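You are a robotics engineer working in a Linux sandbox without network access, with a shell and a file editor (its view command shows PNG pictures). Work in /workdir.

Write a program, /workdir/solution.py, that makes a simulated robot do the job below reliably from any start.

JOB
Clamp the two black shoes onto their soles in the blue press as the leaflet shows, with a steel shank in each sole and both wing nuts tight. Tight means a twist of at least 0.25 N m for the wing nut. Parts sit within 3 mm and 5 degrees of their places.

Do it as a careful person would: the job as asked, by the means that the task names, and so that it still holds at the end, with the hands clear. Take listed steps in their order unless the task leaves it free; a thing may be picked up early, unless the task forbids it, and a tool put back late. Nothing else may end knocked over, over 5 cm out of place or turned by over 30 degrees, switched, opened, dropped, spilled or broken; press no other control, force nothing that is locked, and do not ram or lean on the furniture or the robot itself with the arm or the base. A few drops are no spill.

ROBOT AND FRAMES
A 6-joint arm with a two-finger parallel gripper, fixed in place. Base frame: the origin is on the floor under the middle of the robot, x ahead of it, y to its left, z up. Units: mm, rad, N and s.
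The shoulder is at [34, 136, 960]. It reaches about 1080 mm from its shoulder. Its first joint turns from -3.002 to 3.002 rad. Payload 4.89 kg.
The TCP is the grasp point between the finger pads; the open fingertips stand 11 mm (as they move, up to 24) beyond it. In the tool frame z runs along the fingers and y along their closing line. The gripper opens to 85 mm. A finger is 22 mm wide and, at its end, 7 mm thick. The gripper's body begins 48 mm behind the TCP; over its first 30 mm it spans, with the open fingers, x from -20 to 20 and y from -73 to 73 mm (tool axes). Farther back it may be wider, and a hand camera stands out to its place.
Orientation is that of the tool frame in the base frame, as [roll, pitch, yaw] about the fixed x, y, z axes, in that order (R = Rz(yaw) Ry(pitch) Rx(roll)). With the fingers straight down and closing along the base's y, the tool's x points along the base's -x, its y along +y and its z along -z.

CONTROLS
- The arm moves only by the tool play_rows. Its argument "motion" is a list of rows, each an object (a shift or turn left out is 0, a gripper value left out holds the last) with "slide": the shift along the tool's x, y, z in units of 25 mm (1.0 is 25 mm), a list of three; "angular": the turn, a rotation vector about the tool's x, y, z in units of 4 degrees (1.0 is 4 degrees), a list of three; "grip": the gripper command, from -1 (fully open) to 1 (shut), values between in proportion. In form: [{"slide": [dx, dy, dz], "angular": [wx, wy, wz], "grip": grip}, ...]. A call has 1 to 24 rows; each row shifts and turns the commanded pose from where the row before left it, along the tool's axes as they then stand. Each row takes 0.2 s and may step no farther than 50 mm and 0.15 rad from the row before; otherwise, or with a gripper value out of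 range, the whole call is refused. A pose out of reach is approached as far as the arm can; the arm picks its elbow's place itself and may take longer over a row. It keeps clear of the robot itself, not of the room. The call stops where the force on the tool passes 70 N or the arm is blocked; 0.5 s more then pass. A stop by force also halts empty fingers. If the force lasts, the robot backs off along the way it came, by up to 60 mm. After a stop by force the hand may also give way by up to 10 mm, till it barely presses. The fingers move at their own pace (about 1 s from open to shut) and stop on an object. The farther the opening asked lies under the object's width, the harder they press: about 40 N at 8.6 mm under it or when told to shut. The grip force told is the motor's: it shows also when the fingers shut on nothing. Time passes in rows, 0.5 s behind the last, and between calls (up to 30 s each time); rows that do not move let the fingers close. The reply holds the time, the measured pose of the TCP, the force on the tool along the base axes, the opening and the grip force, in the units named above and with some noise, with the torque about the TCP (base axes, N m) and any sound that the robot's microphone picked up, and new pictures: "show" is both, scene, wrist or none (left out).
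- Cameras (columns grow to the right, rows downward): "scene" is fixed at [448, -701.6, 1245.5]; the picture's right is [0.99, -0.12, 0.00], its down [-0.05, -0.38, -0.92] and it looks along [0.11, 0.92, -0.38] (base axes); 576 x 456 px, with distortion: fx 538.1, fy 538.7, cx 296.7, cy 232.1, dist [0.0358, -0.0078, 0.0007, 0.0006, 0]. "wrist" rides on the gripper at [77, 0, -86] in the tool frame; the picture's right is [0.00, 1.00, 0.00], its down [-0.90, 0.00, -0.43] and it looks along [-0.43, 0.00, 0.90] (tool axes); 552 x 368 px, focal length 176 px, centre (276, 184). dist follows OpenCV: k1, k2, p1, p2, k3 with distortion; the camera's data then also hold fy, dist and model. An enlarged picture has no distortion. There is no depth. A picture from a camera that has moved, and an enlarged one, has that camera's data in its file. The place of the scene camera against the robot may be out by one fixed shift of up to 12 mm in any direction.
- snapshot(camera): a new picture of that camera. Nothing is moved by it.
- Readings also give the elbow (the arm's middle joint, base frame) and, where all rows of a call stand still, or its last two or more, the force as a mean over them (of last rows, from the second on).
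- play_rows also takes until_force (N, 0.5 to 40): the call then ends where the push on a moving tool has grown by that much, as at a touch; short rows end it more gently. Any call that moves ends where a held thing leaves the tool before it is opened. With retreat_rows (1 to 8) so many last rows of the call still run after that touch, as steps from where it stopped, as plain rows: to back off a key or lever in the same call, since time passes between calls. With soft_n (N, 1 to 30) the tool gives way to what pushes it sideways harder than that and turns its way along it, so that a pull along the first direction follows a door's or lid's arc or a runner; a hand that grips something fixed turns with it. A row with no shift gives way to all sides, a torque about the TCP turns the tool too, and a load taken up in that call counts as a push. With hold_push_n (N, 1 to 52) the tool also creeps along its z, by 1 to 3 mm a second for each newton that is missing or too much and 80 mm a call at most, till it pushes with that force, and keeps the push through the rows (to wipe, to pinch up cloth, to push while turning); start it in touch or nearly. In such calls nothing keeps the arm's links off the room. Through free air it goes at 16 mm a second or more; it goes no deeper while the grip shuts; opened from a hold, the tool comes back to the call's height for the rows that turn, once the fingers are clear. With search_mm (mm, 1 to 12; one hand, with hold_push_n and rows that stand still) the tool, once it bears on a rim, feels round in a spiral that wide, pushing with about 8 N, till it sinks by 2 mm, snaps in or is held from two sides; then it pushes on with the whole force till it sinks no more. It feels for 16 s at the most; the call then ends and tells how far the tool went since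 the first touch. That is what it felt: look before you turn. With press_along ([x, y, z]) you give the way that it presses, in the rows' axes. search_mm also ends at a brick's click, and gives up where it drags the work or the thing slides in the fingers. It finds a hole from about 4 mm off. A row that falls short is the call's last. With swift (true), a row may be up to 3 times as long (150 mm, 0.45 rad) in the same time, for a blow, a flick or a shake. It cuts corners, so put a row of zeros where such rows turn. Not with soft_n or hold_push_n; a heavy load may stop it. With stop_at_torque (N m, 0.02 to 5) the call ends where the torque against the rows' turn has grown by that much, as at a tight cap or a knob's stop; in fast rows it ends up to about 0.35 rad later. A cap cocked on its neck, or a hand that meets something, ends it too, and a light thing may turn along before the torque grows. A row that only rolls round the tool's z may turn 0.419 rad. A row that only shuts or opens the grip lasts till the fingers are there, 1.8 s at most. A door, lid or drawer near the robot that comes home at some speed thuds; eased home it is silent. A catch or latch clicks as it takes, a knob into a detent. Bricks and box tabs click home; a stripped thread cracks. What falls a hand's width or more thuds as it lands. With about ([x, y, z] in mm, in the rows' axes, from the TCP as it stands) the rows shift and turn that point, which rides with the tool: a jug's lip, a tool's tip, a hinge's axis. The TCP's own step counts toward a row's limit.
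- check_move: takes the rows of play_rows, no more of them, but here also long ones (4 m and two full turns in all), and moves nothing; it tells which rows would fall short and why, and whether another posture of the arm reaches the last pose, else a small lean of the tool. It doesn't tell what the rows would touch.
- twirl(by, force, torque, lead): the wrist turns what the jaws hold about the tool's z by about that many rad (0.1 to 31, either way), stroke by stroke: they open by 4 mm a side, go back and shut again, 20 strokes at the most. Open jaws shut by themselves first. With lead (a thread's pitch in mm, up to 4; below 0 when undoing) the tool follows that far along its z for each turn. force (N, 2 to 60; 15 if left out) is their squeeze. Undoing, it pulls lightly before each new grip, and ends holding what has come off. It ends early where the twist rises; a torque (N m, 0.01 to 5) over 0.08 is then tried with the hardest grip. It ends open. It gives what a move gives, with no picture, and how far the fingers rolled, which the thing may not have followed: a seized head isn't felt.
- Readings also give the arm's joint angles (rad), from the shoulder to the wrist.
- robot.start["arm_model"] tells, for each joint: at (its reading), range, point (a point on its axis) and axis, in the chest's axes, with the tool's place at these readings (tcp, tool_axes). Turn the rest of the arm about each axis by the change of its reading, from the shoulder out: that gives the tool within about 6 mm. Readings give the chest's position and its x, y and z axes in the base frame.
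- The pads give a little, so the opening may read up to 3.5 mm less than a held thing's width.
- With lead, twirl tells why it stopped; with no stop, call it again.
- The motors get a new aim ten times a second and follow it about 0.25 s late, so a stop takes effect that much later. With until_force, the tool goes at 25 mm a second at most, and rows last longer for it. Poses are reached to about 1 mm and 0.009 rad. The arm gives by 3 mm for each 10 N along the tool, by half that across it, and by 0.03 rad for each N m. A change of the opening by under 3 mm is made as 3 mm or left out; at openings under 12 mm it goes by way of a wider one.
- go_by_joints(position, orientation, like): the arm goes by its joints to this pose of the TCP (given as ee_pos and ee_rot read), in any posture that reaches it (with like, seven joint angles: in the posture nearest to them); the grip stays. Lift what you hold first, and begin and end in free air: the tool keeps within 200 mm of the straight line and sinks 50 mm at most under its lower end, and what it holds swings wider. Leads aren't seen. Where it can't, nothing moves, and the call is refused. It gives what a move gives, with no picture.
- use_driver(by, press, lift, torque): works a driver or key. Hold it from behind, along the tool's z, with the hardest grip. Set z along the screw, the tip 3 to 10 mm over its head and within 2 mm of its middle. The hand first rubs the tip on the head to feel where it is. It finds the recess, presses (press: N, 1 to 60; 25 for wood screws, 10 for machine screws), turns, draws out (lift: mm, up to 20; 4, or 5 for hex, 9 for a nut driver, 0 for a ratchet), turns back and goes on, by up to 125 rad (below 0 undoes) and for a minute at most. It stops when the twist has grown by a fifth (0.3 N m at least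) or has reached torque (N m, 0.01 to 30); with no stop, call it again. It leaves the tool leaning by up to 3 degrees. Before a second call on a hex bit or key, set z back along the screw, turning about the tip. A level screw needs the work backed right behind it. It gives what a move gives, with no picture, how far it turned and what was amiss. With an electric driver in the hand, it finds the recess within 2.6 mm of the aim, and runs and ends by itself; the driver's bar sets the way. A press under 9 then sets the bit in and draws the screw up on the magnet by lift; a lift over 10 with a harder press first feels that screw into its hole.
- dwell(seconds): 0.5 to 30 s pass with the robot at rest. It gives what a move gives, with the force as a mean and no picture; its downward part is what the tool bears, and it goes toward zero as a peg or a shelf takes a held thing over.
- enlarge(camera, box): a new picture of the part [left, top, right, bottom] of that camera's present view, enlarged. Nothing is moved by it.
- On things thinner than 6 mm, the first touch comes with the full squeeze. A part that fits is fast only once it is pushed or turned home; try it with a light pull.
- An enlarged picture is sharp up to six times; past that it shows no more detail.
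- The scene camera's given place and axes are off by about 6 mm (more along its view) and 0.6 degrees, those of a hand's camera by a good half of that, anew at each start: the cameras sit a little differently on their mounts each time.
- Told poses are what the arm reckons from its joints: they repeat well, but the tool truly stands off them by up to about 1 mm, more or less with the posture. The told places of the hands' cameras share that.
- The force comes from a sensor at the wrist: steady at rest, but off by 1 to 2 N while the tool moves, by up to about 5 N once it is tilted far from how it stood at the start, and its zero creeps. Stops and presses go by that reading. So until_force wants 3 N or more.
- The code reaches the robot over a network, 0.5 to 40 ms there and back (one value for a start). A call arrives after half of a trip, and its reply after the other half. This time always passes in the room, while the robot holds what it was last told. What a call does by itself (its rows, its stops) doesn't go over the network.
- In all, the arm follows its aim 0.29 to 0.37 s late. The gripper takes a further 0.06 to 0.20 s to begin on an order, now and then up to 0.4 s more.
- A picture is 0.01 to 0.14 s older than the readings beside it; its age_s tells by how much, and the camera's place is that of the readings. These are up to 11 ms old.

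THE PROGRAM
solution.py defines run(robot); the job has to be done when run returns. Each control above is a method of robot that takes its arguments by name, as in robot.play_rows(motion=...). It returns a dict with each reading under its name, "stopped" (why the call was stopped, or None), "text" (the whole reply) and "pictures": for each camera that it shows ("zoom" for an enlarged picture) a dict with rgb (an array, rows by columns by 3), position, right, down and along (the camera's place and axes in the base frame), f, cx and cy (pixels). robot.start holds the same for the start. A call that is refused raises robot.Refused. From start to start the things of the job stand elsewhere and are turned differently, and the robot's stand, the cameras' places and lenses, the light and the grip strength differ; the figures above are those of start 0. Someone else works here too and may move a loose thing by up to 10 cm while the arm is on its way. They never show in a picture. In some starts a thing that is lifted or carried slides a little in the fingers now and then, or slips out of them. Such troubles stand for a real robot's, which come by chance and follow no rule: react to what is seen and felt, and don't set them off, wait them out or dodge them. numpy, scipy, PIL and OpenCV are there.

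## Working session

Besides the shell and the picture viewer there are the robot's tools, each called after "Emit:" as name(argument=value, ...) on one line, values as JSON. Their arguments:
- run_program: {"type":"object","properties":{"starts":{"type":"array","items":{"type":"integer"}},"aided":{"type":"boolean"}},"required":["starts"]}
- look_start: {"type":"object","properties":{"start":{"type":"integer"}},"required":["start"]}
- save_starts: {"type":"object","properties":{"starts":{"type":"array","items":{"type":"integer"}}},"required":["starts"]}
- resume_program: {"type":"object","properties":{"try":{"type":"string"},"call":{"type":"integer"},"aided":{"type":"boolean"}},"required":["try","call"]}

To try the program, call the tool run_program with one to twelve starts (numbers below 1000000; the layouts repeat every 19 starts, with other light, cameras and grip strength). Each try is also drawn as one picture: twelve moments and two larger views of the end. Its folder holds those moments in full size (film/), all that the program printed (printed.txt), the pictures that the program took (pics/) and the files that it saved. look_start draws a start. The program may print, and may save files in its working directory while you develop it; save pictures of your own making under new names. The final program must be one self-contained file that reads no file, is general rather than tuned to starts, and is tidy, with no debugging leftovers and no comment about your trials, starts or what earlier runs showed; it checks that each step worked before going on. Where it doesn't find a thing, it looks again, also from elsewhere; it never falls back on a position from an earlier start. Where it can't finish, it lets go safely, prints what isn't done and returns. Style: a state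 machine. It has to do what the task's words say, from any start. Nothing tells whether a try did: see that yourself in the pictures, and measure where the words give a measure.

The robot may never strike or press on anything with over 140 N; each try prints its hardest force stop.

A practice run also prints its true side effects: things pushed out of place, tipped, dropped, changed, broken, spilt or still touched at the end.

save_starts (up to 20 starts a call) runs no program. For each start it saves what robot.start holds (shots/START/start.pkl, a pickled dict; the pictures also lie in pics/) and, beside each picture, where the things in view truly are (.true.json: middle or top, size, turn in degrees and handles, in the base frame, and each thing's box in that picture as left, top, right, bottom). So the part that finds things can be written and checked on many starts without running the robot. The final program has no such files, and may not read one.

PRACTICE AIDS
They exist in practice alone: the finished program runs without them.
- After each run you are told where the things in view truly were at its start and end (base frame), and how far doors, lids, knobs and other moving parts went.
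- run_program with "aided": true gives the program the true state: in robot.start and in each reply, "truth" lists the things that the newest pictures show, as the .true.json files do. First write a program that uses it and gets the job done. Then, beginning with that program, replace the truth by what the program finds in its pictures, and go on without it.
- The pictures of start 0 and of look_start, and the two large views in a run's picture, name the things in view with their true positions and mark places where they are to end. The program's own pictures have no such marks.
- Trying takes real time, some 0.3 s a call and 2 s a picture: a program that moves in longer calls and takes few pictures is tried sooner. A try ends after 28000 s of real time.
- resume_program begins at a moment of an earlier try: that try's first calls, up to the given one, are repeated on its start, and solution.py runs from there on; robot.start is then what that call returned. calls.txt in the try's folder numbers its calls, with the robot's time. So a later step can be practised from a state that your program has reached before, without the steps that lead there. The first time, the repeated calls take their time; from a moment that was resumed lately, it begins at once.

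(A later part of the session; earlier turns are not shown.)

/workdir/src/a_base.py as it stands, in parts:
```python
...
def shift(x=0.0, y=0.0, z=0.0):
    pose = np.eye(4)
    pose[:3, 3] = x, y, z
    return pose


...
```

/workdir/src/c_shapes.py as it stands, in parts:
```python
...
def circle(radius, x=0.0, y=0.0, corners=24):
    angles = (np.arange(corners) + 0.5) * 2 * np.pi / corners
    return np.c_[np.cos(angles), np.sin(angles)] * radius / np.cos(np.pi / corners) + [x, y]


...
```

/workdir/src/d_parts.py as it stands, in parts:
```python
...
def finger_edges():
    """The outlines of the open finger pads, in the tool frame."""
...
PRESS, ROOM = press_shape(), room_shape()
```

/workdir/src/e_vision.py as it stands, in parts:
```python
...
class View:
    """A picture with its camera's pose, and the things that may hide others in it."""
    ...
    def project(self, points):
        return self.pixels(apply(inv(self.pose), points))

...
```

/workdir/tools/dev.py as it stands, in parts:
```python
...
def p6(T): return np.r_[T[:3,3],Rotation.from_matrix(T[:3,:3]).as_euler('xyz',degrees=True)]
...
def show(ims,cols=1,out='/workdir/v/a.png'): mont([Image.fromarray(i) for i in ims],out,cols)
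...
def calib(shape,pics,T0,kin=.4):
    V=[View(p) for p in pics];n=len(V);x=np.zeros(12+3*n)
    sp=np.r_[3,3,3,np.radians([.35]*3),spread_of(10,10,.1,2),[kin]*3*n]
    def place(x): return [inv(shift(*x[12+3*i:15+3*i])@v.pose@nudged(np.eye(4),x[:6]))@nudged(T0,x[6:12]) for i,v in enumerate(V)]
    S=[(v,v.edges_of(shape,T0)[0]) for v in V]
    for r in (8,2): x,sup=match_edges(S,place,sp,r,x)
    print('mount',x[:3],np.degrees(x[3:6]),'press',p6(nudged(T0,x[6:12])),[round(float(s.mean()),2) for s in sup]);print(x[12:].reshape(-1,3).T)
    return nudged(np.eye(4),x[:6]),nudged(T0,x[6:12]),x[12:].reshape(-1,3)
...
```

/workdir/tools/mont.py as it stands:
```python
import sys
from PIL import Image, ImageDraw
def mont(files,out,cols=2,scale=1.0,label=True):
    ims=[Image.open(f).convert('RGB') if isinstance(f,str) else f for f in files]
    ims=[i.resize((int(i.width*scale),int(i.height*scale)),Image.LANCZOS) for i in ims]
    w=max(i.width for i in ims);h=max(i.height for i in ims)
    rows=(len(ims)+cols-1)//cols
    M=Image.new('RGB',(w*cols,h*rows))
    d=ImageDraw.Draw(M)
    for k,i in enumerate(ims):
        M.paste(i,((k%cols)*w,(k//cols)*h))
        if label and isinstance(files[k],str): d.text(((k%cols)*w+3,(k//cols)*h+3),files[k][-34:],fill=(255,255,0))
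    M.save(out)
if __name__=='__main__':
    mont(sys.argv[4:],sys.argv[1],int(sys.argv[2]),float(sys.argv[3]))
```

Emit:
run_program(starts=[11,12,13,14,15,16,17,18], aided=true)

```text
start 11: the program ran to its end; ended at 27 s after 32 calls; force stops 0; side effects: none; picture: runs/010_start11/film.png
truly, at the start (base frame, mm): left gum cup sole middle [341.0, 617.0, 746.0], turned 45.0 degrees; left black shoe without sole middle [266.0, 691.0, 777.0], turned 45.0 degrees; press saddle middle [163.0, 751.0, 777.0], turned 65.0 degrees; steel shank middle [130.0, 595.0, 759.0], turned -45.0 degrees; press washer middle [190.0, 536.0, 759.0], turned -45.0 degrees; right gum cup sole middle [705.0, 253.0, 746.0], turned 45.0 degrees; right black shoe without sole middle [779.0, 179.0, 777.0], turned 44.0 degrees; press saddle middle [806.0, 37.0, 759.0], turned 139.0 degrees; steel shank middle [572.0, 139.0, 759.0], turned -49.0 degrees; press washer middle [627.0, 75.0, 759.0], turned -49.0 degrees; press beam middle [342.0, 500.0, 749.0], turned 46.0 degrees; wing nut middle [206.0, 483.0, 759.0], turned 80.0 degrees; wing nut middle [501.0, 200.0, 751.0], turned -5.0 degrees; right hardware board middle [615.0, 89.0, 752.0], turned -49.0 degrees; right saddle rest middle [817.0, 95.0, 766.0], turned 45.0 degrees
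truly, at the end (base frame, mm): left gum cup sole middle [341.0, 617.0, 746.0], turned 45.0 degrees; left black shoe without sole middle [266.0, 691.0, 777.0], turned 45.0 degrees; press saddle middle [163.0, 751.0, 777.0], turned 65.0 degrees; steel shank middle [130.0, 595.0, 759.0], turned -45.0 degrees; press washer middle [190.0, 536.0, 759.0], turned -45.0 degrees; right gum cup sole middle [705.0, 253.0, 746.0], turned 45.0 degrees; right black shoe without sole middle [779.0, 179.0, 777.0], turned 44.0 degrees; press saddle middle [806.0, 37.0, 759.0], turned 139.0 degrees; steel shank middle [572.0, 139.0, 759.0], turned -49.0 degrees; press washer middle [627.0, 75.0, 759.0], turned -49.0 degrees; press beam middle [342.0, 500.0, 749.0], turned 46.0 degrees; wing nut middle [206.0, 483.0, 759.0], turned 80.0 degrees; wing nut middle [501.0, 200.0, 751.0], turned -5.0 degrees; right saddle rest middle [817.0, 95.0, 766.0], turned 45.0 degrees; heel end flap of the upper middle [844.0, -59.0, 804.0], turned to -0.0 degrees (shut 110.0, open 0.0); far heel flap of the upper middle [898.0, -68.0, 806.0], turned to -0.0 degrees (shut 110.0, open 0.0)
truly, parts that move: far heel flap of the upper turns from 110 (shut) to 0 (open) degrees: -0 at the start, -0 to -0 on the way, -0 at the end; heel end flap of the upper turns from 110 (shut) to 0 (open) degrees: -0 at the start, -0 to -0 on the way, -0 at the end
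press [473.22 392.86   4.24] 44.86677677584088 0.8200981216116202

start 12: the program ran to its end; ended at 29 s after 32 calls; force stops 0; side effects: none; picture: runs/010_start12/film.png
truly, at the start (base frame, mm): left gum cup sole middle [412.0, 617.0, 746.0], turned 45.0 degrees; left black shoe without sole middle [337.0, 700.0, 777.0], turned 48.0 degrees; press saddle middle [268.0, 751.0, 777.0], turned 47.0 degrees; steel shank middle [202.0, 592.0, 759.0], turned -51.0 degrees; press washer middle [256.0, 527.0, 759.0], turned -51.0 degrees; right gum cup sole middle [776.0, 253.0, 746.0], turned 45.0 degrees; right black shoe without sole middle [889.0, 213.0, 777.0], turned 43.0 degrees; press saddle middle [912.0, 69.0, 777.0], turned 51.0 degrees; steel shank middle [632.0, 147.0, 759.0], turned -45.0 degrees; press washer middle [691.0, 87.0, 759.0], turned -45.0 degrees; press beam middle [420.0, 509.0, 749.0], turned 45.0 degrees; wing nut middle [393.0, 624.0, 757.0], turned -166.0 degrees; wing nut middle [818.0, 299.0, 757.0], turned -154.0 degrees; right hardware board middle [679.0, 100.0, 752.0], turned -45.0 degrees
truly, at the end (base frame, mm): left gum cup sole middle [412.0, 617.0, 746.0], turned 45.0 degrees; left black shoe without sole middle [337.0, 700.0, 777.0], turned 48.0 degrees; press washer middle [256.0, 527.0, 759.0], turned -51.0 degrees; right gum cup sole middle [776.0, 253.0, 746.0], turned 45.0 degrees; right black shoe without sole middle [889.0, 213.0, 777.0], turned 43.0 degrees; press saddle middle [912.0, 69.0, 777.0], turned 51.0 degrees; steel shank middle [632.0, 147.0, 759.0], turned -45.0 degrees; press washer middle [691.0, 87.0, 759.0], turned -45.0 degrees; press beam middle [420.0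, 509.0, 749.0], turned 45.0 degrees; wing nut middle [393.0, 624.0, 757.0], turned -166.0 degrees; wing nut middle [818.0, 299.0, 757.0], turned -154.0 degrees; right saddle rest middle [913.0, 70.0, 766.0], turned 51.0 degrees; heel end flap of the upper middle [915.0, -59.0, 804.0], turned to -0.0 degrees (shut 110.0, open 0.0); far heel flap of the upper middle [969.0, -68.0, 806.0], turned to -0.0 degrees (shut 110.0, open 0.0); near heel flap of the upper middle [924.0, -113.0, 806.0], turned to -0.0 degrees (shut 110.0, open 0.0); drilled beech last middle [1078.0, -68.0, 795.0], turned -45.0 degrees
truly, parts that move: heel end flap of the upper turns from 110 (shut) to 0 (open) degrees: -0 at the start, -0 to -0 on the way, -0 at the end; far heel flap of the upper turns from 110 (shut) to 0 (open) degrees: -0 at the start, -0 to -0 on the way, -0 at the end; near heel flap of the upper turns from 110 (shut) to 0 (open) degrees: -0 at the start, -0 to -0 on the way, -0 at the end
press [548.75 387.31  -0.75] 45.1470838389273 0.8259381063707036

start 13: the program ran to its end; ended at 29 s after 32 calls; force stops 0; side effects: none; picture: runs/010_start13/film.png
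truly, at the start (base frame, mm): left gum cup sole middle [376.0, 652.0, 746.0], turned 45.0 degrees; left black shoe without sole middle [352.0, 777.0, 777.0], turned 41.0 degrees; press saddle middle [188.0, 792.0, 756.0], turned -134.0 degrees; steel shank middle [145.0, 620.0, 759.0], turned -43.0 degrees; press washer middle [206.0, 562.0, 759.0], turned -43.0 degrees; right gum cup sole middle [748.0, 288.0, 746.0], turned 44.0 degrees; right black shoe without sole middle [868.0, 261.0, 777.0], turned 44.0 degrees; press saddle middle [876.0, 115.0, 777.0], turned 57.0 degrees; steel shank middle [601.0, 178.0, 759.0], turned -48.0 degrees; press washer middle [657.0, 116.0, 759.0], turned -48.0 degrees; press beam middle [384.0, 545.0, 749.0], turned 45.0 degrees; wing nut middle [354.0, 651.0, 757.0], turned 18.0 degrees; wing nut middle [622.0, 257.0, 751.0], turned -21.0 degrees; left hardware board middle [193.0, 574.0, 752.0], turned -43.0 degrees; left saddle rest middle [219.0, 764.0, 766.0], turned 45.0 degrees
truly, at the end (base frame, mm): left gum cup sole middle [376.0, 652.0, 746.0], turned 45.0 degrees; left black shoe without sole middle [352.0, 777.0, 777.0], turned 41.0 degrees; press saddle middle [188.0, 792.0, 756.0], turned -134.0 degrees; steel shank middle [145.0, 620.0, 759.0], turned -43.0 degrees; press washer middle [206.0, 562.0, 759.0], turned -43.0 degrees; right gum cup sole middle [748.0, 288.0, 746.0], turned 44.0 degrees; right black shoe without sole middle [868.0, 261.0, 777.0], turned 44.0 degrees; press saddle middle [876.0, 115.0, 777.0], turned 57.0 degrees; steel shank middle [601.0, 178.0, 759.0], turned -48.0 degrees; press washer middle [657.0, 116.0, 759.0], turned -48.0 degrees; press beam middle [384.0, 545.0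, 749.0], turned 45.0 degrees; wing nut middle [354.0, 651.0, 757.0], turned 18.0 degrees; wing nut middle [622.0, 257.0, 751.0], turned -21.0 degrees; right saddle rest middle [876.0, 116.0, 766.0], turned 57.0 degrees; heel end flap of the upper middle [880.0, -24.0, 804.0], turned to -0.0 degrees (shut 110.0, open 0.0); far heel flap of the upper middle [934.0, -32.0, 806.0], turned to -0.0 degrees (shut 110.0, open 0.0)
truly, parts that move: far heel flap of the upper turns from 110 (shut) to 0 (open) degrees: -0 at the start, -0 to -0 on the way, -0 at the end; near heel flap of the upper turns from 110 (shut) to 0 (open) degrees: -0 at the start, -0 to -0 on the way, -0 at the end; heel end flap of the upper turns from 110 (shut) to 0 (open) degrees: -0 at the start, -0 to -0 on the way, -0 at the end
press [501.13 431.26  -5.06] 45.27513389074924 0.8076694139792318

start 14: the program ran to its end; ended at 26 s after 32 calls; force stops 0; side effects: none; picture: runs/010_start14/film.png
truly, at the start (base frame, mm): left gum cup sole middle [266.0, 694.0, 746.0], turned 46.0 degrees; left black shoe without sole middle [223.0, 797.0, 777.0], turned 44.0 degrees; press saddle middle [40.0, 792.0, 777.0], turned 44.0 degrees; steel shank middle [37.0, 665.0, 759.0], turned -38.0 degrees; press washer middle [103.0, 614.0, 759.0], turned -38.0 degrees; right gum cup sole middle [634.0, 323.0, 746.0], turned 45.0 degrees; right black shoe without sole middle [719.0, 257.0, 777.0], turned 46.0 degrees; press saddle middle [836.0, 186.0, 756.0], turned -125.0 degrees; steel shank middle [509.0, 191.0, 759.0], turned -47.0 degrees; press washer middle [567.0, 130.0, 759.0], turned -47.0 degrees; press beam middle [278.0, 580.0, 749.0], turned 45.0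 degrees; wing nut middle [276.0, 714.0, 757.0], turned 123.0 degrees; wing nut middle [504.0, 300.0, 751.0], turned 134.0 degrees
truly, at the end (base frame, mm): left gum cup sole middle [266.0, 694.0, 746.0], turned 46.0 degrees; left black shoe without sole middle [223.0, 797.0, 777.0], turned 44.0 degrees; press washer middle [103.0, 614.0, 759.0], turned -38.0 degrees; right gum cup sole middle [634.0, 323.0, 746.0], turned 45.0 degrees; right black shoe without sole middle [719.0, 257.0, 777.0], turned 46.0 degrees; press saddle middle [836.0, 186.0, 756.0], turned -125.0 degrees; steel shank middle [509.0, 191.0, 759.0], turned -47.0 degrees; press washer middle [567.0, 130.0, 759.0], turned -47.0 degrees; press beam middle [278.0, 580.0, 749.0], turned 45.0 degrees; wing nut middle [276.0, 714.0, 757.0], turned 123.0 degrees; wing nut middle [504.0, 300.0, 751.0], turned 134.0 degrees; right saddle rest middle [756.0, 177.0, 766.0], turned 45.0 degrees; heel end flap of the upper middle [774.0, 11.0, 804.0], turned to -0.0 degrees (shut 110.0, open 0.0); far heel flap of the upper middle [828.0, 3.0, 806.0], turned to -0.0 degrees (shut 110.0, open 0.0); near heel flap of the upper middle [783.0, -42.0, 806.0], turned to -0.0 degrees (shut 110.0, open 0.0); drilled beech last middle [937.0, 3.0, 795.0], turned -45.0 degrees
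truly, parts that move: heel end flap of the upper turns from 110 (shut) to 0 (open) degrees: -0 at the start, -0 to -0 on the way, -0 at the end; far heel flap of the upper turns from 110 (shut) to 0 (open) degrees: -0 at the start, -0 to -0 on the way, -0 at the end; near heel flap of the upper turns from 110 (shut) to 0 (open) degrees: -0 at the start, -0 to -0 on the way, -0 at the end
press [416.23 457.81  10.62] 44.65711867207989 0.8165009014896072

start 15: the program ran to its end; ended at 28 s after 32 calls; force stops 0; side effects: none; picture: runs/010_start15/film.png
truly, at the start (base frame, mm): left gum cup sole middle [363.0, 642.0, 746.0], turned 45.0 degrees; left black shoe without sole middle [322.0, 744.0, 777.0], turned 44.0 degrees; press saddle middle [294.0, 834.0, 777.0], turned 45.0 degrees; steel shank middle [138.0, 630.0, 759.0], turned -42.0 degrees; press washer middle [200.0, 573.0, 759.0], turned -42.0 degrees; right gum cup sole middle [744.0, 288.0, 746.0], turned 45.0 degrees; right black shoe without sole middle [815.0, 213.0, 777.0], turned 45.0 degrees; press saddle middle [978.0, 197.0, 756.0], turned -139.0 degrees; steel shank middle [587.0, 211.0, 759.0], turned -47.0 degrees; press washer middle [644.0, 150.0, 759.0], turned -47.0 degrees; press beam middle [384.0, 545.0, 749.0], turned 45.0 degrees; wing nut middle [172.0, 726.0, 751.0], turned -157.0 degrees; wing nut middle [736.0, 301.0, 758.0], turned 129.0 degrees
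truly, at the end (base frame, mm): left gum cup sole middle [363.0, 642.0, 746.0], turned 45.0 degrees; left black shoe without sole middle [322.0, 744.0, 777.0], turned 44.0 degrees; press saddle middle [294.0, 834.0, 777.0], turned 45.0 degrees; steel shank middle [138.0, 630.0, 759.0], turned -42.0 degrees; press washer middle [200.0, 573.0, 759.0], turned -42.0 degrees; right gum cup sole middle [744.0, 288.0, 746.0], turned 45.0 degrees; right black shoe without sole middle [815.0, 213.0, 777.0], turned 45.0 degrees; press saddle middle [978.0, 197.0, 756.0], turned -139.0 degrees; steel shank middle [587.0, 211.0, 759.0], turned -47.0 degrees; press washer middle [644.0, 150.0, 759.0], turned -47.0 degrees; press beam middle [384.0, 545.0, 749.0], turned 45.0 degrees; wing nut middle [172.0, 726.0, 751.0], turned -157.0 degrees; wing nut middle [736.0, 301.0, 758.0], turned 129.0 degrees; right saddle rest middle [852.0, 130.0, 766.0], turned 45.0 degrees; heel end flap of the upper middle [880.0, -24.0, 804.0], turned to -0.0 degrees (shut 110.0, open 0.0); far heel flap of the upper middle [934.0, -32.0, 806.0], turned to -0.0 degrees (shut 110.0, open 0.0)
truly, parts that move: heel end flap of the upper turns from 110 (shut) to 0 (open) degrees: -0 at the start, -0 to -0 on the way, -0 at the end; far heel flap of the upper turns from 110 (shut) to 0 (open) degrees: -0 at the start, -0 to -0 on the way, -0 at the end
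press [518.32 430.66   4.73] 45.394170251234286 0.7931037930969851

start 16: the program ran to its end; ended at 27 s after 32 calls; force stops 0; side effects: none; picture: runs/010_start16/film.png
truly, at the start (base frame, mm): left gum cup sole middle [306.0, 581.0, 746.0], turned 45.0 degrees; left black shoe without sole middle [244.0, 678.0, 777.0], turned 44.0 degrees; press saddle middle [147.0, 751.0, 777.0], turned 53.0 degrees; steel shank middle [95.0, 560.0, 759.0], turned -45.0 degrees; press washer middle [155.0, 500.0, 759.0], turned -45.0 degrees; right gum cup sole middle [670.0, 217.0, 746.0], turned 45.0 degrees; right black shoe without sole middle [750.0, 139.0, 777.0], turned 44.0 degrees; press saddle middle [909.0, 128.0, 752.0], turned 31.0 degrees; steel shank middle [523.0, 110.0, 759.0], turned -45.0 degrees; press washer middle [583.0, 51.0, 759.0], turned -45.0 degrees; press beam middle [314.0, 474.0, 749.0], turned 45.0 degrees; wing nut middle [73.0, 512.0, 751.0], turned -57.0 degrees; wing nut middle [652.0, 137.0, 751.0], turned -135.0 degrees; right hardware board middle [570.0, 64.0, 752.0], turned -45.0 degrees; leaflet middle [603.0, 514.0, 873.0], turned -45.0 degrees
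truly, at the end (base frame, mm): left gum cup sole middle [306.0, 581.0, 746.0], turned 45.0 degrees; left black shoe without sole middle [244.0, 678.0, 777.0], turned 44.0 degrees; press saddle middle [147.0, 751.0, 777.0], turned 53.0 degrees; steel shank middle [95.0, 560.0, 759.0], turned -45.0 degrees; press washer middle [155.0, 500.0, 759.0], turned -45.0 degrees; right gum cup sole middle [670.0, 217.0, 746.0], turned 45.0 degrees; right black shoe without sole middle [750.0, 139.0, 777.0], turned 44.0 degrees; press saddle middle [909.0, 128.0, 752.0], turned 31.0 degrees; steel shank middle [523.0, 110.0, 759.0], turned -45.0 degrees; press washer middle [583.0, 51.0, 759.0], turned -45.0 degrees; press beam middle [314.0, 474.0, 749.0], turned 45.0 degrees; wing nut middle [73.0, 512.0, 751.0], turned -57.0 degrees; wing nut middle [652.0, 137.0, 751.0], turned -135.0 degrees; right saddle rest middle [782.0, 60.0, 766.0], turned 45.0 degrees; heel end flap of the upper middle [809.0, -95.0, 804.0], turned to -0.0 degrees (shut 110.0, open 0.0); far heel flap of the upper middle [863.0, -103.0, 806.0], turned to -0.0 degrees (shut 110.0, open 0.0)
truly, parts that move: far heel flap of the upper turns from 110 (shut) to 0 (open) degrees: -0 at the start, -0 to -0 on the way, -0 at the end; heel end flap of the upper turns from 110 (shut) to 0 (open) degrees: -0 at the start, -0 to -0 on the way, -0 at the end
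press [442.54 353.27   4.36] 45.16066968525334 0.8395098009526

start 17: the program ran to its end; ended at 29 s after 32 calls; force stops 0; side effects: none; picture: runs/010_start17/film.png
truly, at the start (base frame, mm): left gum cup sole middle [225.0, 661.0, 746.0], turned 46.0 degrees; left black shoe without sole middle [190.0, 768.0, 777.0], turned 45.0 degrees; press saddle middle [93.0, 824.0, 777.0], turned 32.0 degrees; steel shank middle [7.0, 635.0, 759.0], turned -49.0 degrees; press washer middle [62.0, 572.0, 759.0], turned -49.0 degrees; right gum cup sole middle [599.0, 288.0, 746.0], turned 45.0 degrees; right black shoe without sole middle [673.0, 209.0, 777.0], turned 44.0 degrees; press saddle middle [719.0, 94.0, 777.0], turned 40.0 degrees; steel shank middle [451.0, 179.0, 759.0], turned -44.0 degrees; press washer middle [511.0, 121.0, 759.0], turned -44.0 degrees; press beam middle [243.0, 545.0, 749.0], turned 45.0 degrees; wing nut middle [-60.0, 719.0, 751.0], turned 75.0 degrees; wing nut middle [630.0, 299.0, 757.0], turned -148.0 degrees; left hardware board middle [50.0, 585.0, 752.0], turned -49.0 degrees
truly, at the end (base frame, mm): left gum cup sole middle [225.0, 661.0, 746.0], turned 46.0 degrees; left black shoe without sole middle [190.0, 768.0, 777.0], turned 45.0 degrees; press saddle middle [93.0, 824.0, 777.0], turned 32.0 degrees; steel shank middle [7.0, 635.0, 759.0], turned -49.0 degrees; press washer middle [62.0, 572.0, 759.0], turned -49.0 degrees; right gum cup sole middle [599.0, 288.0, 746.0], turned 45.0 degrees; right black shoe without sole middle [673.0, 209.0, 777.0], turned 44.0 degrees; press saddle middle [719.0, 94.0, 777.0], turned 40.0 degrees; steel shank middle [451.0, 179.0, 759.0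], turned -44.0 degrees; press washer middle [511.0, 121.0, 759.0], turned -44.0 degrees; press beam middle [243.0, 545.0, 749.0], turned 45.0 degrees; wing nut middle [-60.0, 719.0, 751.0], turned 75.0 degrees; wing nut middle [630.0, 299.0, 757.0], turned -148.0 degrees; right saddle rest middle [720.0, 95.0, 766.0], turned 40.0 degrees; heel end flap of the upper middle [738.0, -24.0, 804.0], turned to -0.0 degrees (shut 110.0, open 0.0); far heel flap of the upper middle [792.0, -32.0, 806.0], turned to -0.0 degrees (shut 110.0, open 0.0)
truly, parts that move: far heel flap of the upper turns from 110 (shut) to 0 (open) degrees: -0 at the start, -0 to -0 on the way, -0 at the end; near heel flap of the upper turns from 110 (shut) to 0 (open) degrees: -0 at the start, -0 to -0 on the way, -0 at the end; heel end flap of the upper turns from 110 (shut) to 0 (open) degrees: -0 at the start, -0 to -0 on the way, -0 at the end
press [372.04 426.76   0.36] 45.17463065058773 0.711557215326973

start 18: the program ran to its end; ended at 27 s after 32 calls; force stops 0; side effects: none; picture: runs/010_start18/film.png
truly, at the start (base frame, mm): left gum cup sole middle [376.0, 584.0, 746.0], turned 45.0 degrees; left black shoe without sole middle [301.0, 656.0, 777.0], turned 45.0 degrees; press saddle middle [248.0, 767.0, 752.0], turned -176.0 degrees; steel shank middle [146.0, 563.0, 759.0], turned -43.0 degrees; press washer middle [207.0, 505.0, 759.0], turned -43.0 degrees; right gum cup sole middle [740.0, 217.0, 746.0], turned 45.0 degrees; right black shoe without sole middle [815.0, 142.0, 777.0], turned 45.0 degrees; press saddle middle [982.0, 99.0, 753.0], turned -134.0 degrees; steel shank middle [616.0, 78.0, 759.0], turned -44.0 degrees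; press washer middle [677.0, 20.0, 759.0], turned -44.0 degrees; press beam middle [378.0, 463.0, 749.0], turned 45.0 degrees; wing nut middle [74.0, 660.0, 751.0], turned 10.0 degrees; wing nut middle [479.0, 155.0, 751.0], turned 86.0 degrees; right hardware board middle [664.0, 33.0, 752.0], turned -44.0 degrees
truly, at the end (base frame, mm): left gum cup sole middle [376.0, 584.0, 746.0], turned 45.0 degrees; left black shoe without sole middle [301.0, 656.0, 777.0], turned 45.0 degrees; press saddle middle [248.0, 767.0, 752.0], turned -176.0 degrees; steel shank middle [146.0, 563.0, 759.0], turned -43.0 degrees; press washer middle [207.0, 505.0, 759.0], turned -43.0 degrees; right gum cup sole middle [740.0, 217.0, 746.0], turned 45.0 degrees; right black shoe without sole middle [815.0, 142.0, 777.0], turned 45.0 degrees; press saddle middle [982.0, 99.0, 753.0], turned -134.0 degrees; steel shank middle [616.0, 78.0, 759.0], turned -44.0 degrees; press washer middle [677.0, 20.0, 759.0], turned -44.0 degrees; press beam middle [378.0, 463.0, 749.0], turned 45.0 degrees; wing nut middle [74.0, 660.0, 751.0], turned 10.0 degrees; wing nut middle [479.0, 155.0, 751.0], turned 86.0 degrees; right saddle rest middle [875.0, 61.0, 766.0], turned 46.0 degrees; heel end flap of the upper middle [880.0, -95.0, 804.0], turned to -0.0 degrees (shut 110.0, open 0.0); far heel flap of the upper middle [934.0, -103.0, 806.0], turned to -0.0 degrees (shut 110.0, open 0.0)
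truly, parts that move: heel end flap of the upper turns from 110 (shut) to 0 (open) degrees: -0 at the start, -0 to -0 on the way, -0 at the end; far heel flap of the upper turns from 110 (shut) to 0 (open) degrees: -0 at the start, -0 to -0 on the way, -0 at the end
press [511.23 356.7    0.96] 45.11251716262371 0.8598570006742065
```

```bash
cd /workdir
grep -v "every row" runs/0*/reach.txt | cut -c1-260 | sed 's/runs.0.._//' | head -30; grep -c -v "every row" runs/0*/reach.txt | tr '\n' ' '; cat runs/009_start6/reach.txt | cut -c1-100
```

```text
start1/reach.txt:[200. 520.  20.] [329.95 901.2  760.  ] would fall short: row 2 (row 2: joint 3 at its end (1 is at the shoulder); short by 22.0 mm and 0.0 rad; no clear posture reaches the last pose from here; it does with the tool turned by [0.524,
start1/reach.txt:[ 200. -560.   20.] [1096.09  139.99  760.  ] would fall short: row 2 (row 2: joint 3 at its end (1 is at the shoulder); short by 170.0 mm and 0.0 rad; no clear posture reaches the last pose from here)
start1/reach.txt:[200. 520. 250.] [329.95 901.2  990.  ] would fall short: row 2 (row 2: joint 3 at its end (1 is at the shoulder); short by 83.0 mm and 0.0 rad; no clear posture reaches the last pose from here; it does with the tool turned by [0.524,
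start1/reach.txt:[ 200. -560.  250.] [1096.09  139.99  990.  ] would fall short: row 2 (row 2: joint 3 at its end (1 is at the shoulder); short by 211.0 mm and 0.0 rad; no clear posture reaches the last pose from here)
start1/reach.txt:[300. 500.  20.] [414.62 958.04 760.  ] would fall short: row 2 (row 2: joint 3 at its end (1 is at the shoulder); short by 138.0 mm and 0.0 rad; no clear posture reaches the last pose from here)
start1/reach.txt:[ 300. -500.   20.] [1124.01  253.22  760.  ] would fall short: row 2 (row 2: joint 3 at its end (1 is at the shoulder); short by 225.0 mm and 0.0 rad; no clear posture reaches the last pose from here)
start10/reach.txt:[200. 520.  20.] [249.4  966.65 760.  ] would fall short: row 2 (row 2: joint 3 at its end (1 is at the shoulder); short by 85.0 mm and 0.0 rad; no clear posture reaches the last pose from here)
start10/reach.txt:[ 200. -560.   20.] [1016.98  206.91  760.  ] would fall short: row 2 (row 2: joint 3 at its end (1 is at the shoulder); short by 77.0 mm and 0.0 rad; no clear posture reaches the last pose from here)
start10/reach.txt:[200. 520. 250.] [249.4  966.65 990.  ] would fall short: row 2 (row 2: joint 3 at its end (1 is at the shoulder); short by 136.0 mm and 0.0 rad; no clear posture reaches the last pose from here)
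start10/reach.txt:[ 200. -560.  250.] [1016.98  206.91  990.  ] would fall short: row 2 (row 2: joint 3 at its end (1 is at the shoulder); short by 131.0 mm and 0.0 rad; no clear posture reaches the last pose from here)
start10/reach.txt:[300. 500.  20.] [ 333.96 1023.66  760.  ] would fall short: row 2 (row 2: joint 3 at its end (1 is at the shoulder); short by 183.0 mm and 0.0 rad; no clear posture reaches the last pose from here)
start10/reach.txt:[ 300. -500.   20.] [1044.69  320.19  760.  ] would fall short: row 2 (row 2: joint 3 at its end (1 is at the shoulder); short by 151.0 mm and 0.0 rad; no clear posture reaches the last pose from here)
start2/reach.txt:[200. 520. 250.] [179.81 899.02 990.  ] would fall short: row 2 (row 2: joint 3 at its end (1 is at the shoulder); short by 31.0 mm and 0.0 rad; no clear posture reaches the last pose from here; it does with the tool turned by [0.524,
start2/reach.txt:[ 200. -560.  250.] [947.54 139.41 990.  ] would fall short: row 2 (row 2: joint 3 at its end (1 is at the shoulder); short by 21.0 mm and 0.0 rad; no clear posture reaches the last pose from here; it does with the tool turned by [-0.
start2/reach.txt:[300. 500.  20.] [264.36 956.04 760.  ] would fall short: row 2 (row 2: joint 3 at its end (1 is at the shoulder); short by 66.0 mm and 0.0 rad; no clear posture reaches the last pose from here)
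start2/reach.txt:[ 300. -500.   20.] [975.22 252.7  760.  ] would fall short: row 2 (row 2: joint 3 at its end (1 is at the shoulder); short by 30.0 mm and 0.0 rad; no clear posture reaches the last pose from here; it does with the tool turned by [0.3
start3/reach.txt:[ 200. -560.  250.] [951.98  69.29 990.  ] would fall short: row 2 (row 2: joint 3 at its end (1 is at the shoulder); short by 14.0 mm and 0.0 rad; no clear posture reaches the last pose from here; it does with the tool turned by [-0.
start3/reach.txt:[ 300. -500.   20.] [980.28 182.43 760.  ] would fall short: row 2 (row 2: joint 3 at its end (1 is at the shoulder); short by 14.0 mm and 0.0 rad; no clear posture reaches the last pose from here; it does with the tool turned by [0.3
start4/reach.txt:[ 200. -560.  250.] [946.22  65.65 990.  ] would fall short: row 2 (row 2: joint 3 at its end (1 is at the shoulder); short by 9.0 mm and 0.0 rad; no clear posture reaches the last pose from here; it does with the tool turned by [0.0,
start4/reach.txt:[ 300. -500.   20.] [973.54 179.02 760.  ] would fall short: row 2 (row 2: joint 3 at its end (1 is at the shoulder); short by 5.0 mm and 0.0 rad; no clear posture reaches the last pose from here; it does with the tool turned by [0.36
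start5/reach.txt:[200. 520.  20.] [ 242.72 1051.08  760.  ] would fall short: row 2 (row 2: joint 3 at its end (1 is at the shoulder); short by 211.0 mm and 0.0 rad; no clear posture reaches the last pose from here)
start5/reach.txt:[ 200. -560.   20.] [1007.6   288.61  760.  ] would fall short: row 2 (row 2: joint 3 at its end (1 is at the shoulder); short by 103.0 mm and 0.0 rad; no clear posture reaches the last pose from here)
start5/reach.txt:[200. 520. 250.] [ 242.72 1051.08  990.  ] would fall short: row 2 (row 2: joint 3 at its end (1 is at the shoulder); short by 246.0 mm and 0.0 rad; no clear posture reaches the last pose from here)
start5/reach.txt:[ 200. -560.  250.] [1007.6   288.61  990.  ] would fall short: row 2 (row 2: joint 3 at its end (1 is at the shoulder); short by 163.0 mm and 0.0 rad; no clear posture reaches the last pose from here)
start5/reach.txt:[300. 500.  20.] [ 327.49 1107.78  760.  ] would fall short: row 2 (row 2: joint 3 at its end (1 is at the shoulder); short by 299.0 mm and 0.0 rad; no clear posture reaches the last pose from here)
start5/reach.txt:[ 300. -500.   20.] [1035.71  401.79  760.  ] would fall short: row 2 (row 2: joint 3 at its end (1 is at the shoulder); short by 197.0 mm and 0.0 rad; no clear posture reaches the last pose from here)
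start6/reach.txt:[200. 520. 250.] [110.19 894.16 990.  ] would fall short: row 2 (row 2: joint 3 at its end (1 is at the shoulder); short by 16.0 mm and 0.0 rad; no clear posture reaches the last pose from here; it does with the tool turned by [0.367,
start6/reach.txt:[300. 500.  20.] [194.96 950.86 760.  ] would fall short: row 2 (row 2: joint 3 at its end (1 is at the shoulder); short by 43.0 mm and 0.0 rad; no clear posture reaches the last pose from here; it does with the tool turned by [0.524,
start8/reach.txt:[ 200. -560.   20.] [1050.03   99.64  760.  ] would fall short: row 2 (row 2: joint 3 at its end (1 is at the shoulder); short by 93.0 mm and 0.0 rad; no clear posture reaches the last pose from here)
start8/reach.txt:[200. 520. 250.] [286.65 863.62 990.  ] would fall short: row 2 (row 2: joint 3 at its end (1 is at the shoulder); short by 13.0 mm and 0.0 rad; no clear posture reaches the last pose from here; it does with the tool turned by [0.524,
runs/009_start1/reach.txt:6 runs/009_start10/reach.txt:6 runs/009_start2/reach.txt:4 runs/009_start3/reach.txt:2 runs/009_start4/reach.txt:2 runs/009_start5/reach.txt:6 runs/009_start6/reach.txt:2 runs/009_start8/reach.txt:5 runs/009_start9/reach.txt:2 runs/010_start11/reach.txt:5 runs/010_start12/reach.txt:6 runs/010_start13/reach.txt:6 runs/010_start14/reach.txt:5 runs/010_start15/reach.txt:6 runs/010_start16/reach.txt:3 runs/010_start17/reach.txt:3 runs/010_start18/reach.txt:5 [-70.   0. 300.] [ 287.86  335.83 1040.  ] every row is in reach
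[-70.   0.  40.] [287.86 335.83 780.  ] every row is in reach
[-150.    0.   20.] [231.38 279.17 760.  ] every row is in reach
[-150.  176.   20.] [106.73 403.42 760.  ] every row is in reach
[-150. -176.   20.] [356.03 154.92 760.  ] every row is in reach
[200. 520.  20.] [110.19 894.16 760.  ] every row is in reach
[ 200. -560.   20.] [875.09 131.71 760.  ] every row is in reach
[200. 520. 250.] [110.19 894.16 990.  ] would fall short: row 2 (row 2: joint 3 at its end (1 is at 
[ 200. -560.  250.] [875.09 131.71 990.  ] every row is in reach
[300. 500.  20.] [194.96 950.86 760.  ] would fall short: row 2 (row 2: joint 3 at its end (1 is at 
[ 300. -500.   20.] [903.19 244.89 760.  ] every row is in reach
```

```bash
cd /workdir && python3 -c "
import pickle,numpy as np
for s in (0,9):
  d=pickle.load(open(f'shots/{s}/start.pkl','rb'))
  for k,v in d['arm_model'].items(): print(k,v)
  print(d['chest position'],d['chest axes'],d['joint angles'],d['ee_pos'])
for s in range(19):
  d=pickle.load(open(f'shots/{s}/start.pkl','rb'));print(s,d['chest position'],d['joint angles'],d['ee_pos'],d['ee_rot'])
"; grep -h "^\[-150.    0" runs/0*/reach.txt | cut -c1-150 | head -20
```

```text
at [0.19042, -0.26372, 0.0, 1.84202, 1.5797, 1.57132, 0.18989]
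range [[-2.96706, 2.96706], [-1.65806, 1.95477], [0.0, 0.0], [0.03491, 2.86234], [-1.15192, 4.76475], [-2.96706, 2.96706], [-3.05433, 3.05433]]
point [[60.0, 0.0, 0.0], [33.9, 135.5, 0.0], [33.9, 135.5, 0.0], [-50.1, -14.1, 410.3], [334.8, 60.1, 407.4], [310.8, 184.8, 407.4], [409.1, 203.7, 307.5]]
axis [[0.0, 0.0, 1.0], [-0.1892, 0.9819, 0.0], [0.0, 0.0, 0.0], [-0.1892, 0.9819, 0.0], [0.1892, -0.9819, 0.0], [-0.9819, -0.1892, -0.0013], [0.0014, -0.0003, -1.0]]
slides [False, False, False, False, False, False, False]
tcp [409.3, 203.7, 165.4]
tool_axes [[-1.0, -0.0006, -0.0014], [-0.0006, 1.0, -0.0003], [0.0014, -0.0003, -1.0]]
[0.0, -0.1, 959.9] [[1.0, 0.0, 0.0], [0.0, 1.0, 0.0], [0.0, 0.0, 1.0]] [0.19, -0.264, 0.0, 1.841, 1.58, 1.571, 0.19] [409.2, 203.5, 1125.6]
at [0.2878, -0.23161, 0.0, 1.92562, 1.69367, 1.5708, 0.28798]
range [[-2.96706, 2.96706], [-1.65806, 1.95477], [0.0, 0.0], [0.03491, 2.86234], [-1.15192, 4.76475], [-2.96706, 2.96706], [-3.05433, 3.05433]]
point [[60.0, 0.0, 0.0], [20.8, 132.3, 0.0], [20.8, 132.3, 0.0], [-35.5, -21.0, 413.7], [337.5, 89.5, 365.5], [301.5, 211.2, 365.5], [397.3, 239.6, 265.4]]
axis [[0.0, 0.0, 1.0], [-0.2839, 0.9589, 0.0], [0.0, 0.0, 0.0], [-0.2839, 0.9589, 0.0], [0.2839, -0.9589, 0.0], [-0.9589, -0.2839, 0.0003], [-0.0003, -0.0001, -1.0]]
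slides [False, False, False, False, False, False, False]
tcp [397.3, 239.6, 123.4]
tool_axes [[-1.0, 0.0001, 0.0003], [0.0001, 1.0, -0.0001], [-0.0003, -0.0001, -1.0]]
[-0.0, 0.1, 960.0] [[1.0, 0.0, 0.0], [0.0, 1.0, 0.0], [0.0, 0.0, 1.0]] [0.288, -0.232, 0.0, 1.925, 1.693, 1.571, 0.288] [397.4, 239.9, 1083.6]
0 [0.0, -0.1, 959.9] [0.19, -0.264, 0.0, 1.841, 1.58, 1.571, 0.19] [409.2, 203.5, 1125.6] [-3.141, 0.002, 3.141]
1 [-0.0, 0.0, 960.1] [-0.037, -0.056, 0.0, 1.71, 1.655, 1.571, -0.037] [531.5, 116.6, 1109.6] [-3.142, 0.0, 3.141]
2 [0.2, 0.1, 960.0] [0.948, -0.127, 0.0, 1.883, 1.756, 1.571, 0.948] [203.3, 428.4, 1067.5] [3.141, 0.0, -3.141]
3 [0.1, 0.1, 960.1] [0.805, -0.037, 0.0, 1.59, 1.553, 1.571, 0.806] [293.8, 436.5, 1149.8] [3.141, 0.0, -3.142]
4 [0.0, 0.1, 960.0] [0.768, 0.175, 0.0, 1.546, 1.721, 1.573, 0.768] [371.3, 485.9, 1078.2] [-3.142, 0.001, 3.14]
5 [0.0, 0.1, 960.0] [1.285, -0.175, 0.0, 1.927, 1.752, 1.571, 1.285] [47.5, 432.6, 1066.1] [3.142, 0.0, 3.141]
6 [-0.0, 0.2, 959.8] [0.571, -0.045, 0.0, 1.641, 1.595, 1.571, 0.571] [385.3, 368.2, 1132.4] [3.141, -0.002, 3.141]
7 [-0.0, 0.0, 960.0] [0.475, -0.244, 0.0, 1.892, 1.648, 1.571, 0.475] [343.9, 296.6, 1100.2] [-3.142, 0.0, 3.141]
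8 [0.1, 0.0, 960.0] [0.45, -0.176, 0.0, 1.749, 1.573, 1.571, 0.45] [377.3, 302.4, 1135.7] [3.141, 0.0, -3.142]
9 [-0.0, 0.1, 960.0] [0.288, -0.232, 0.0, 1.925, 1.693, 1.571, 0.288] [397.4, 239.9, 1083.6] [3.141, 0.0, -3.142]
10 [-0.2, 0.1, 960.1] [0.155, -0.01, 0.0, 1.642, 1.634, 1.571, 0.155] [520.5, 207.3, 1119.0] [3.141, 0.0, 3.142]
11 [-0.1, 0.2, 960.0] [0.009, -0.01, 0.0, 1.703, 1.691, 1.571, 0.009] [543.2, 138.0, 1095.6] [-3.141, 0.0, 3.142]
12 [-0.1, -0.0, 959.9] [0.079, -0.091, 0.0, 1.73, 1.639, 1.571, 0.079] [500.8, 168.8, 1114.4] [3.142, 0.0, 3.142]
13 [0.2, 0.1, 960.0] [1.237, 0.124, 0.0, 1.496, 1.621, 1.571, 1.239] [111.3, 558.4, 1121.0] [3.14, 0.001, -3.142]
14 [-0.1, -0.0, 960.0] [0.599, -0.183, 0.0, 1.758, 1.576, 1.571, 0.599] [327.2, 344.5, 1134.1] [3.141, 0.0, -3.142]
15 [0.1, 0.1, 960.0] [0.735, -0.183, 0.0, 1.758, 1.574, 1.571, 0.735] [277.2, 377.1, 1134.8] [3.141, 0.0, -3.14]
16 [0.1, 0.1, 959.9] [0.183, -0.183, 0.0, 1.97, 1.785, 1.571, 0.182] [433.8, 205.3, 1051.6] [-3.141, 0.0, 3.142]
17 [0.1, -0.0, 959.9] [1.183, -0.033, 0.0, 1.684, 1.653, 1.571, 1.183] [116.0, 492.3, 1110.8] [3.141, 0.0, -3.141]
18 [0.1, -0.1, 959.9] [0.058, -0.01, 0.0, 1.679, 1.67, 1.573, 0.056] [537.4, 161.3, 1105.1] [-3.14, 0.001, -3.14]
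[-150.    0.   20.] [452.14 286.41 760.  ] every row is in reach
[-150.    0.   20.] [372.76 352.1  760.  ] every row is in reach
[-150.    0.   20.] [303.29 284.48 760.  ] every row is in reach
[-150.    0.   20.] [308.53 217.84 760.  ] every row is in reach
[-150.    0.   20.] [301.52 208.68 760.  ] every row is in reach
[-150.    0.   20.] [363.9  436.09 760.  ] every row is in reach
[-150.    0.   20.] [231.38 279.17 760.  ] every row is in reach
[-150.    0.   20.] [406.62 248.39 760.  ] every row is in reach
[-150.    0.   20.] [409.15  87.9  760.  ] every row is in reach
[-150.    0.   20.] [366.91 287.04 760.  ] every row is in reach
[-150.    0.   20.] [442.96 280.98 760.  ] every row is in reach
[-150.    0.   20.] [395.57 324.68 760.  ] every row is in reach
[-150.    0.   20.] [309.54 352.38 760.  ] every row is in reach
[-150.    0.   20.] [412.99 323.87 760.  ] every row is in reach
[-150.    0.   20.] [336.77 246.9  760.  ] every row is in reach
[-150.    0.   20.] [266.29 320.37 760.  ] every row is in reach
[-150.    0.   20.] [405.37 250.42 760.  ] every row is in reach
```

```bash
cd /workdir && cut -c1-220 runs/007_start2/printed.txt | tail -22; tail -12 runs/007_start2/calls.txt | cut -c1-250
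```

```text
58 64.8 s play_rows
59 66.2 s play_rows
60 67.6 s play_rows
61 69.0 s play_rows
62 70.5 s play_rows
63 71.9 s play_rows
64 73.1 s play_rows
65 74.3 s play_rows
66 75.5 s play_rows
67 76.8 s play_rows
68 78.0 s play_rows
69 79.2 s play_rows
```

```bash
cd /workdir && cat >> tools/dev.py <<'E'
def logs():
    out={}
    for f in glob.glob('/workdir/runs/00[89]_*/log.pkl')+glob.glob('/workdir/runs/010_*/log.pkl'): out[int(f.split('start')[1].split('/')[0])]=f
    return dict(sorted(out.items()))
E
cat > /tmp/c.py <<'E'
exec(open('/workdir/tools/dev.py').read())
res={}
for s,f in logs().items():
    L=pickle.load(open(f,'rb'))
    print(s,end=' ')
    m,T,k=calib(PRESS,[l['pic'] for l in L[:4]],L[0]['frame'])
    res[s]=m,T
pickle.dump(res,open('/tmp/cal.pkl','wb'))
L=pickle.load(open(logs()[7],'rb'));ims=[]
for l in L[:4]:
    v=View(l['pic'],l['tool'],res[7][0]);print(p6(View(l['pic'],l['tool']).pose))
    im=cv2.resize(v.rgb[280:,90:470].astype(np.uint8),None,fx=3,fy=3,interpolation=cv2.INTER_CUBIC)
    for p in (v.project(finger_edges()[:,0])-[90,280]+.5)*3-.5: cv2.circle(im,tuple(np.round(p).astype(int)),1,(0,255,0),-1)
    ims.append(im)
show(ims)
E
python3 /tmp/c.py | grep -v "^ *\[\[\|^ \["
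```

```text
0 mount [ 0.92 -2.3  -1.12] [0.06 0.24 0.07] press [478.47 318.52 739.92   0.04  -0.08  45.19] [0.91, 0.88, 0.91, 0.85]
1 mount [-1.56 -5.11 -2.83] [ 0.41 -0.25 -0.02] press [547.81 389.35 735.24   0.02  -0.04  44.99] [0.91, 0.87, 0.9, 0.89]
2 mount [-2.29 -1.92 -0.98] [-0.19 -0.16 -0.03] press [407.35 387.77 738.74  -0.08  -0.    45.31] [0.9, 0.87, 0.9, 0.86]
3 mount [-1.2  -2.27 -1.08] [-0.19 -0.26 -0.11] press [408.18 317.78 739.1   -0.02  -0.02  44.66] [0.88, 0.84, 0.88, 0.83]
4 mount [-0.41 -0.52 -0.75] [-0.29 -0.08 -0.05] press [406.69 315.95 735.62  -0.14   0.05  45.37] [0.91, 0.88, 0.9, 0.85]
5 mount [-2.32  0.58  0.7 ] [0.22 0.27 0.11] press [468.63 540.73 743.24   0.07  -0.14  45.31] [0.36, 0.31, 0.38, 0.31]
6 mount [ 0.58 -0.07 -0.27] [-0.02  0.27  0.12] press [336.69 388.33 738.02  -0.02  -0.04  45.04] [0.9, 0.84, 0.9, 0.82]
7 mount [ 0.88 -0.72 -0.66] [-0.13 -0.25 -0.13] press [548.55 460.5  736.49  -0.06  -0.05  44.7 ] [0.9, 0.88, 0.91, 0.86]
8 mount [ 1.19 -0.71 -0.09] [-0.32 -0.19 -0.1 ] press [514.17 354.27 742.05   0.04  -0.15  44.96] [0.91, 0.88, 0.9, 0.88]
9 mount [-1.29  2.69  1.42] [-0.15  0.08  0.05] press [563.35  86.56 742.07  -0.06   0.03  -0.01] [0.89, 0.85, 0.89, 0.81]
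10 mount [ 0.46 -0.53 -0.77] [-0.03  0.05  0.04] press [478.15 460.31 734.5    0.01  -0.08  45.27] [0.89, 0.84, 0.88, 0.83]
11 mount [-2.72  2.57  1.57] [-0.13 -0.18 -0.05] press [476.51 388.72 743.25  -0.05  -0.06  44.83] [0.91, 0.86, 0.89, 0.88]
12 mount [1.61 0.65 0.38] [-0.01  0.13  0.04] press [549.15 389.23 740.4   -0.03  -0.04  45.15] [0.9, 0.85, 0.89, 0.84]
13 mount [ 0.84 -2.39 -1.26] [0.36 0.15 0.11] press [508.61 426.09 739.61  -0.08  -0.05  45.22] [0.19, 0.5, 0.88, 0.46]
14 mount [ 4.45 -0.04  0.47] [-0.07  0.32  0.07] press [406.12 458.88 744.2   -0.06  -0.01  44.87] [0.89, 0.86, 0.9, 0.88]
15 mount [ 3.23 -2.13 -1.12] [ 0.26 -0.22 -0.17] press [512.33 423.48 738.67   0.03  -0.02  45.02] [0.89, 0.88, 0.9, 0.88]
16 mount [-0.09 -0.58  0.09] [ 0.05 -0.09 -0.04] press [441.83 352.44 743.53  -0.04  -0.07  45.12] [0.92, 0.89, 0.91, 0.88]
17 mount [-0.05  1.37  0.7 ] [ 0.09 -0.27 -0.13] press [372.28 424.91 740.54  -0.03  -0.03  45.18] [0.91, 0.86, 0.91, 0.86]
18 mount [-0.18  1.56  0.68] [-0.22 -0.41 -0.2 ] press [514.18 353.8  739.48  -0.08  -0.12  45.09] [0.91, 0.88, 0.91, 0.87]
[ 77.19   0.28 -87.16 -25.45   0.04  89.97]
[ 76.2    0.48 -86.95 -25.45   0.01  90.07]
[ 76.3   -0.35 -86.91 -25.41  -0.02  90.06]
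[ 75.8    0.37 -87.   -25.45  -0.06  90.06]
```

View /workdir/v/a.png

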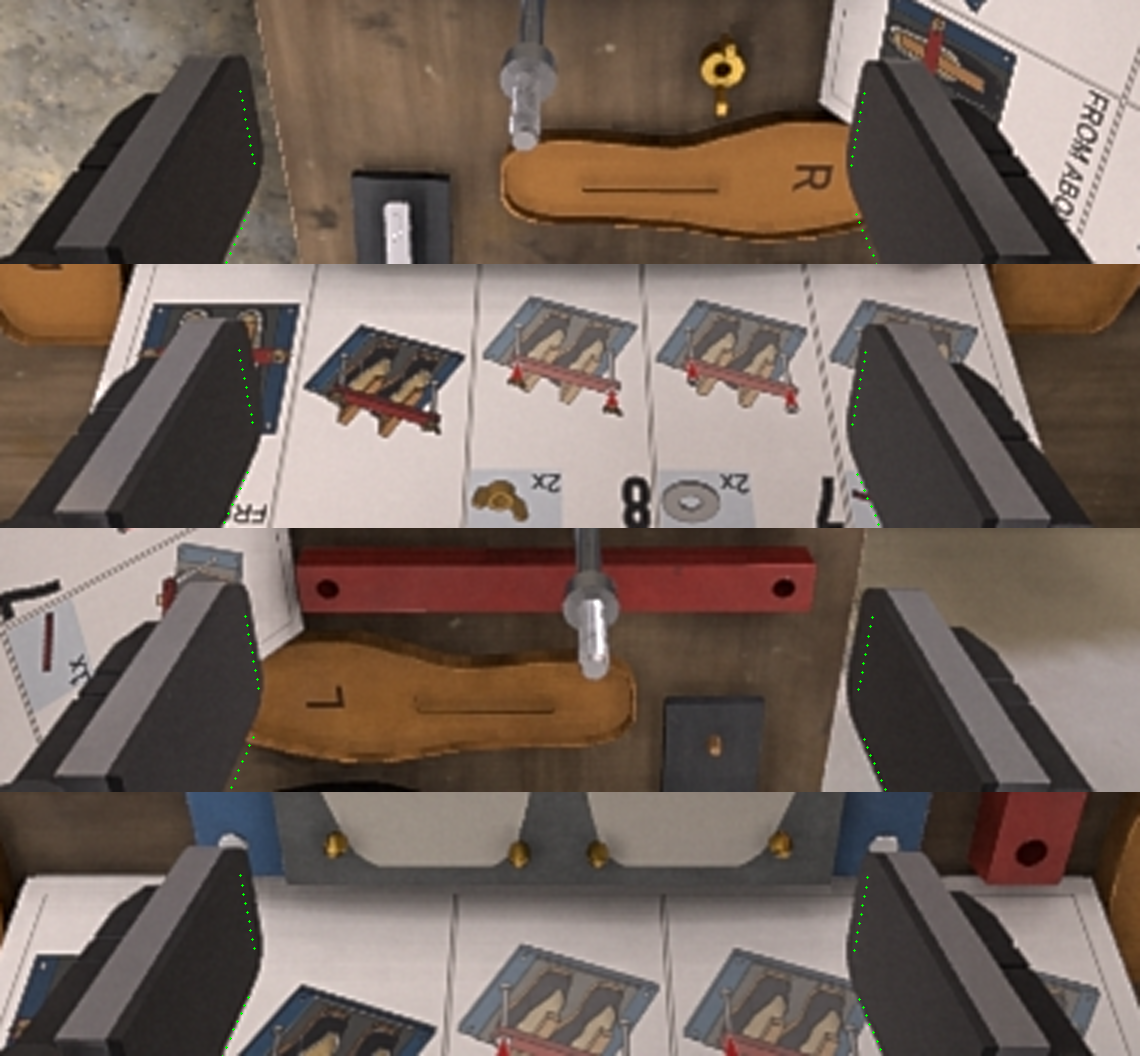

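```bash
cd /workdir && cat > /tmp/c2.py <<'E'
exec(open('/workdir/tools/dev.py').read())
for s in list(range(19))+[19,20,21]:
    d=pickle.load(open(f'shots/{s}/start.pkl','rb'))
    T=shift(*d['ee_pos']);T[:3,:3]=Rotation.from_euler('xyz',d['ee_rot']).as_matrix()
    p=d['pictures']['wrist'];print(s,p6(View(p,T).pose),p['f'],p['cx'],p['cy'],d['width'])
E
python3 /tmp/c2.py
```

```text
0 [ 75.43  -0.1  -87.05 -25.39   0.03  90.02] 175.9 276.0 184.0 85.2
1 [ 77.1   -0.71 -87.   -25.47   0.05  89.99] 175.9 276.0 184.0 85.3
2 [ 76.5   -0.4  -86.9  -25.42  -0.12  89.99] 175.9 276.0 184.0 85.3
3 [ 76.3   -0.58 -87.1  -25.54   0.01  90.03] 175.9 276.0 184.0 85.2
4 [ 77.31  -0.69 -86.88 -25.43  -0.12  89.93] 175.9 276.0 184.0 85.3
5 [ 76.     0.52 -86.9  -25.46  -0.05  89.91] 175.9 276.0 184.0 85.2
6 [ 76.07  -0.99 -87.35 -25.59   0.02  89.99] 175.9 276.0 184.0 85.3
7 [ 76.6    0.69 -87.   -25.51  -0.02  89.99] 175.9 276.0 184.0 85.2
8 [ 76.1   -0.08 -86.6  -25.52   0.05  89.93] 175.9 276.0 184.0 85.2
9 [ 75.8   -0.58 -86.9  -25.45  -0.11  90.08] 175.9 276.0 184.0 85.2
10 [ 75.8   -0.02 -86.6  -25.51   0.05  90.03] 175.9 276.0 184.0 85.3
11 [ 77.7   -0.82 -87.   -25.5    0.05  89.96] 175.9 276.0 184.0 85.3
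12 [ 76.     0.5  -86.9  -25.5   -0.01  90.11] 175.9 276.0 184.0 85.3
13 [ 76.51   0.91 -86.88 -25.55   0.03  90.04] 175.9 276.0 184.0 85.2
14 [ 77.6   -0.48 -86.8  -25.52  -0.09  89.95] 175.9 276.0 184.0 85.2
15 [ 76.7   -0.73 -86.8  -25.43  -0.03  90.12] 175.9 276.0 184.0 85.2
16 [ 76.9   -0.92 -87.2  -25.5   -0.01  89.97] 175.9 276.0 184.0 85.0
17 [ 76.3    0.4  -87.1  -25.46  -0.05  90.06] 175.9 276.0 184.0 85.3
18 [ 77.11  -0.62 -86.68 -25.59   0.01  90.05] 175.9 276.0 184.0 85.1
19 [ 77.4   -0.1  -86.9  -25.49  -0.    90.09] 175.9 276.0 184.0 85.0
20 [ 78.19   0.3  -86.82 -25.36  -0.02  89.98] 175.9 276.0 184.0 85.3
21 [ 76.6    0.77 -86.8  -25.41  -0.03  90.03] 175.9 276.0 184.0 85.1
```

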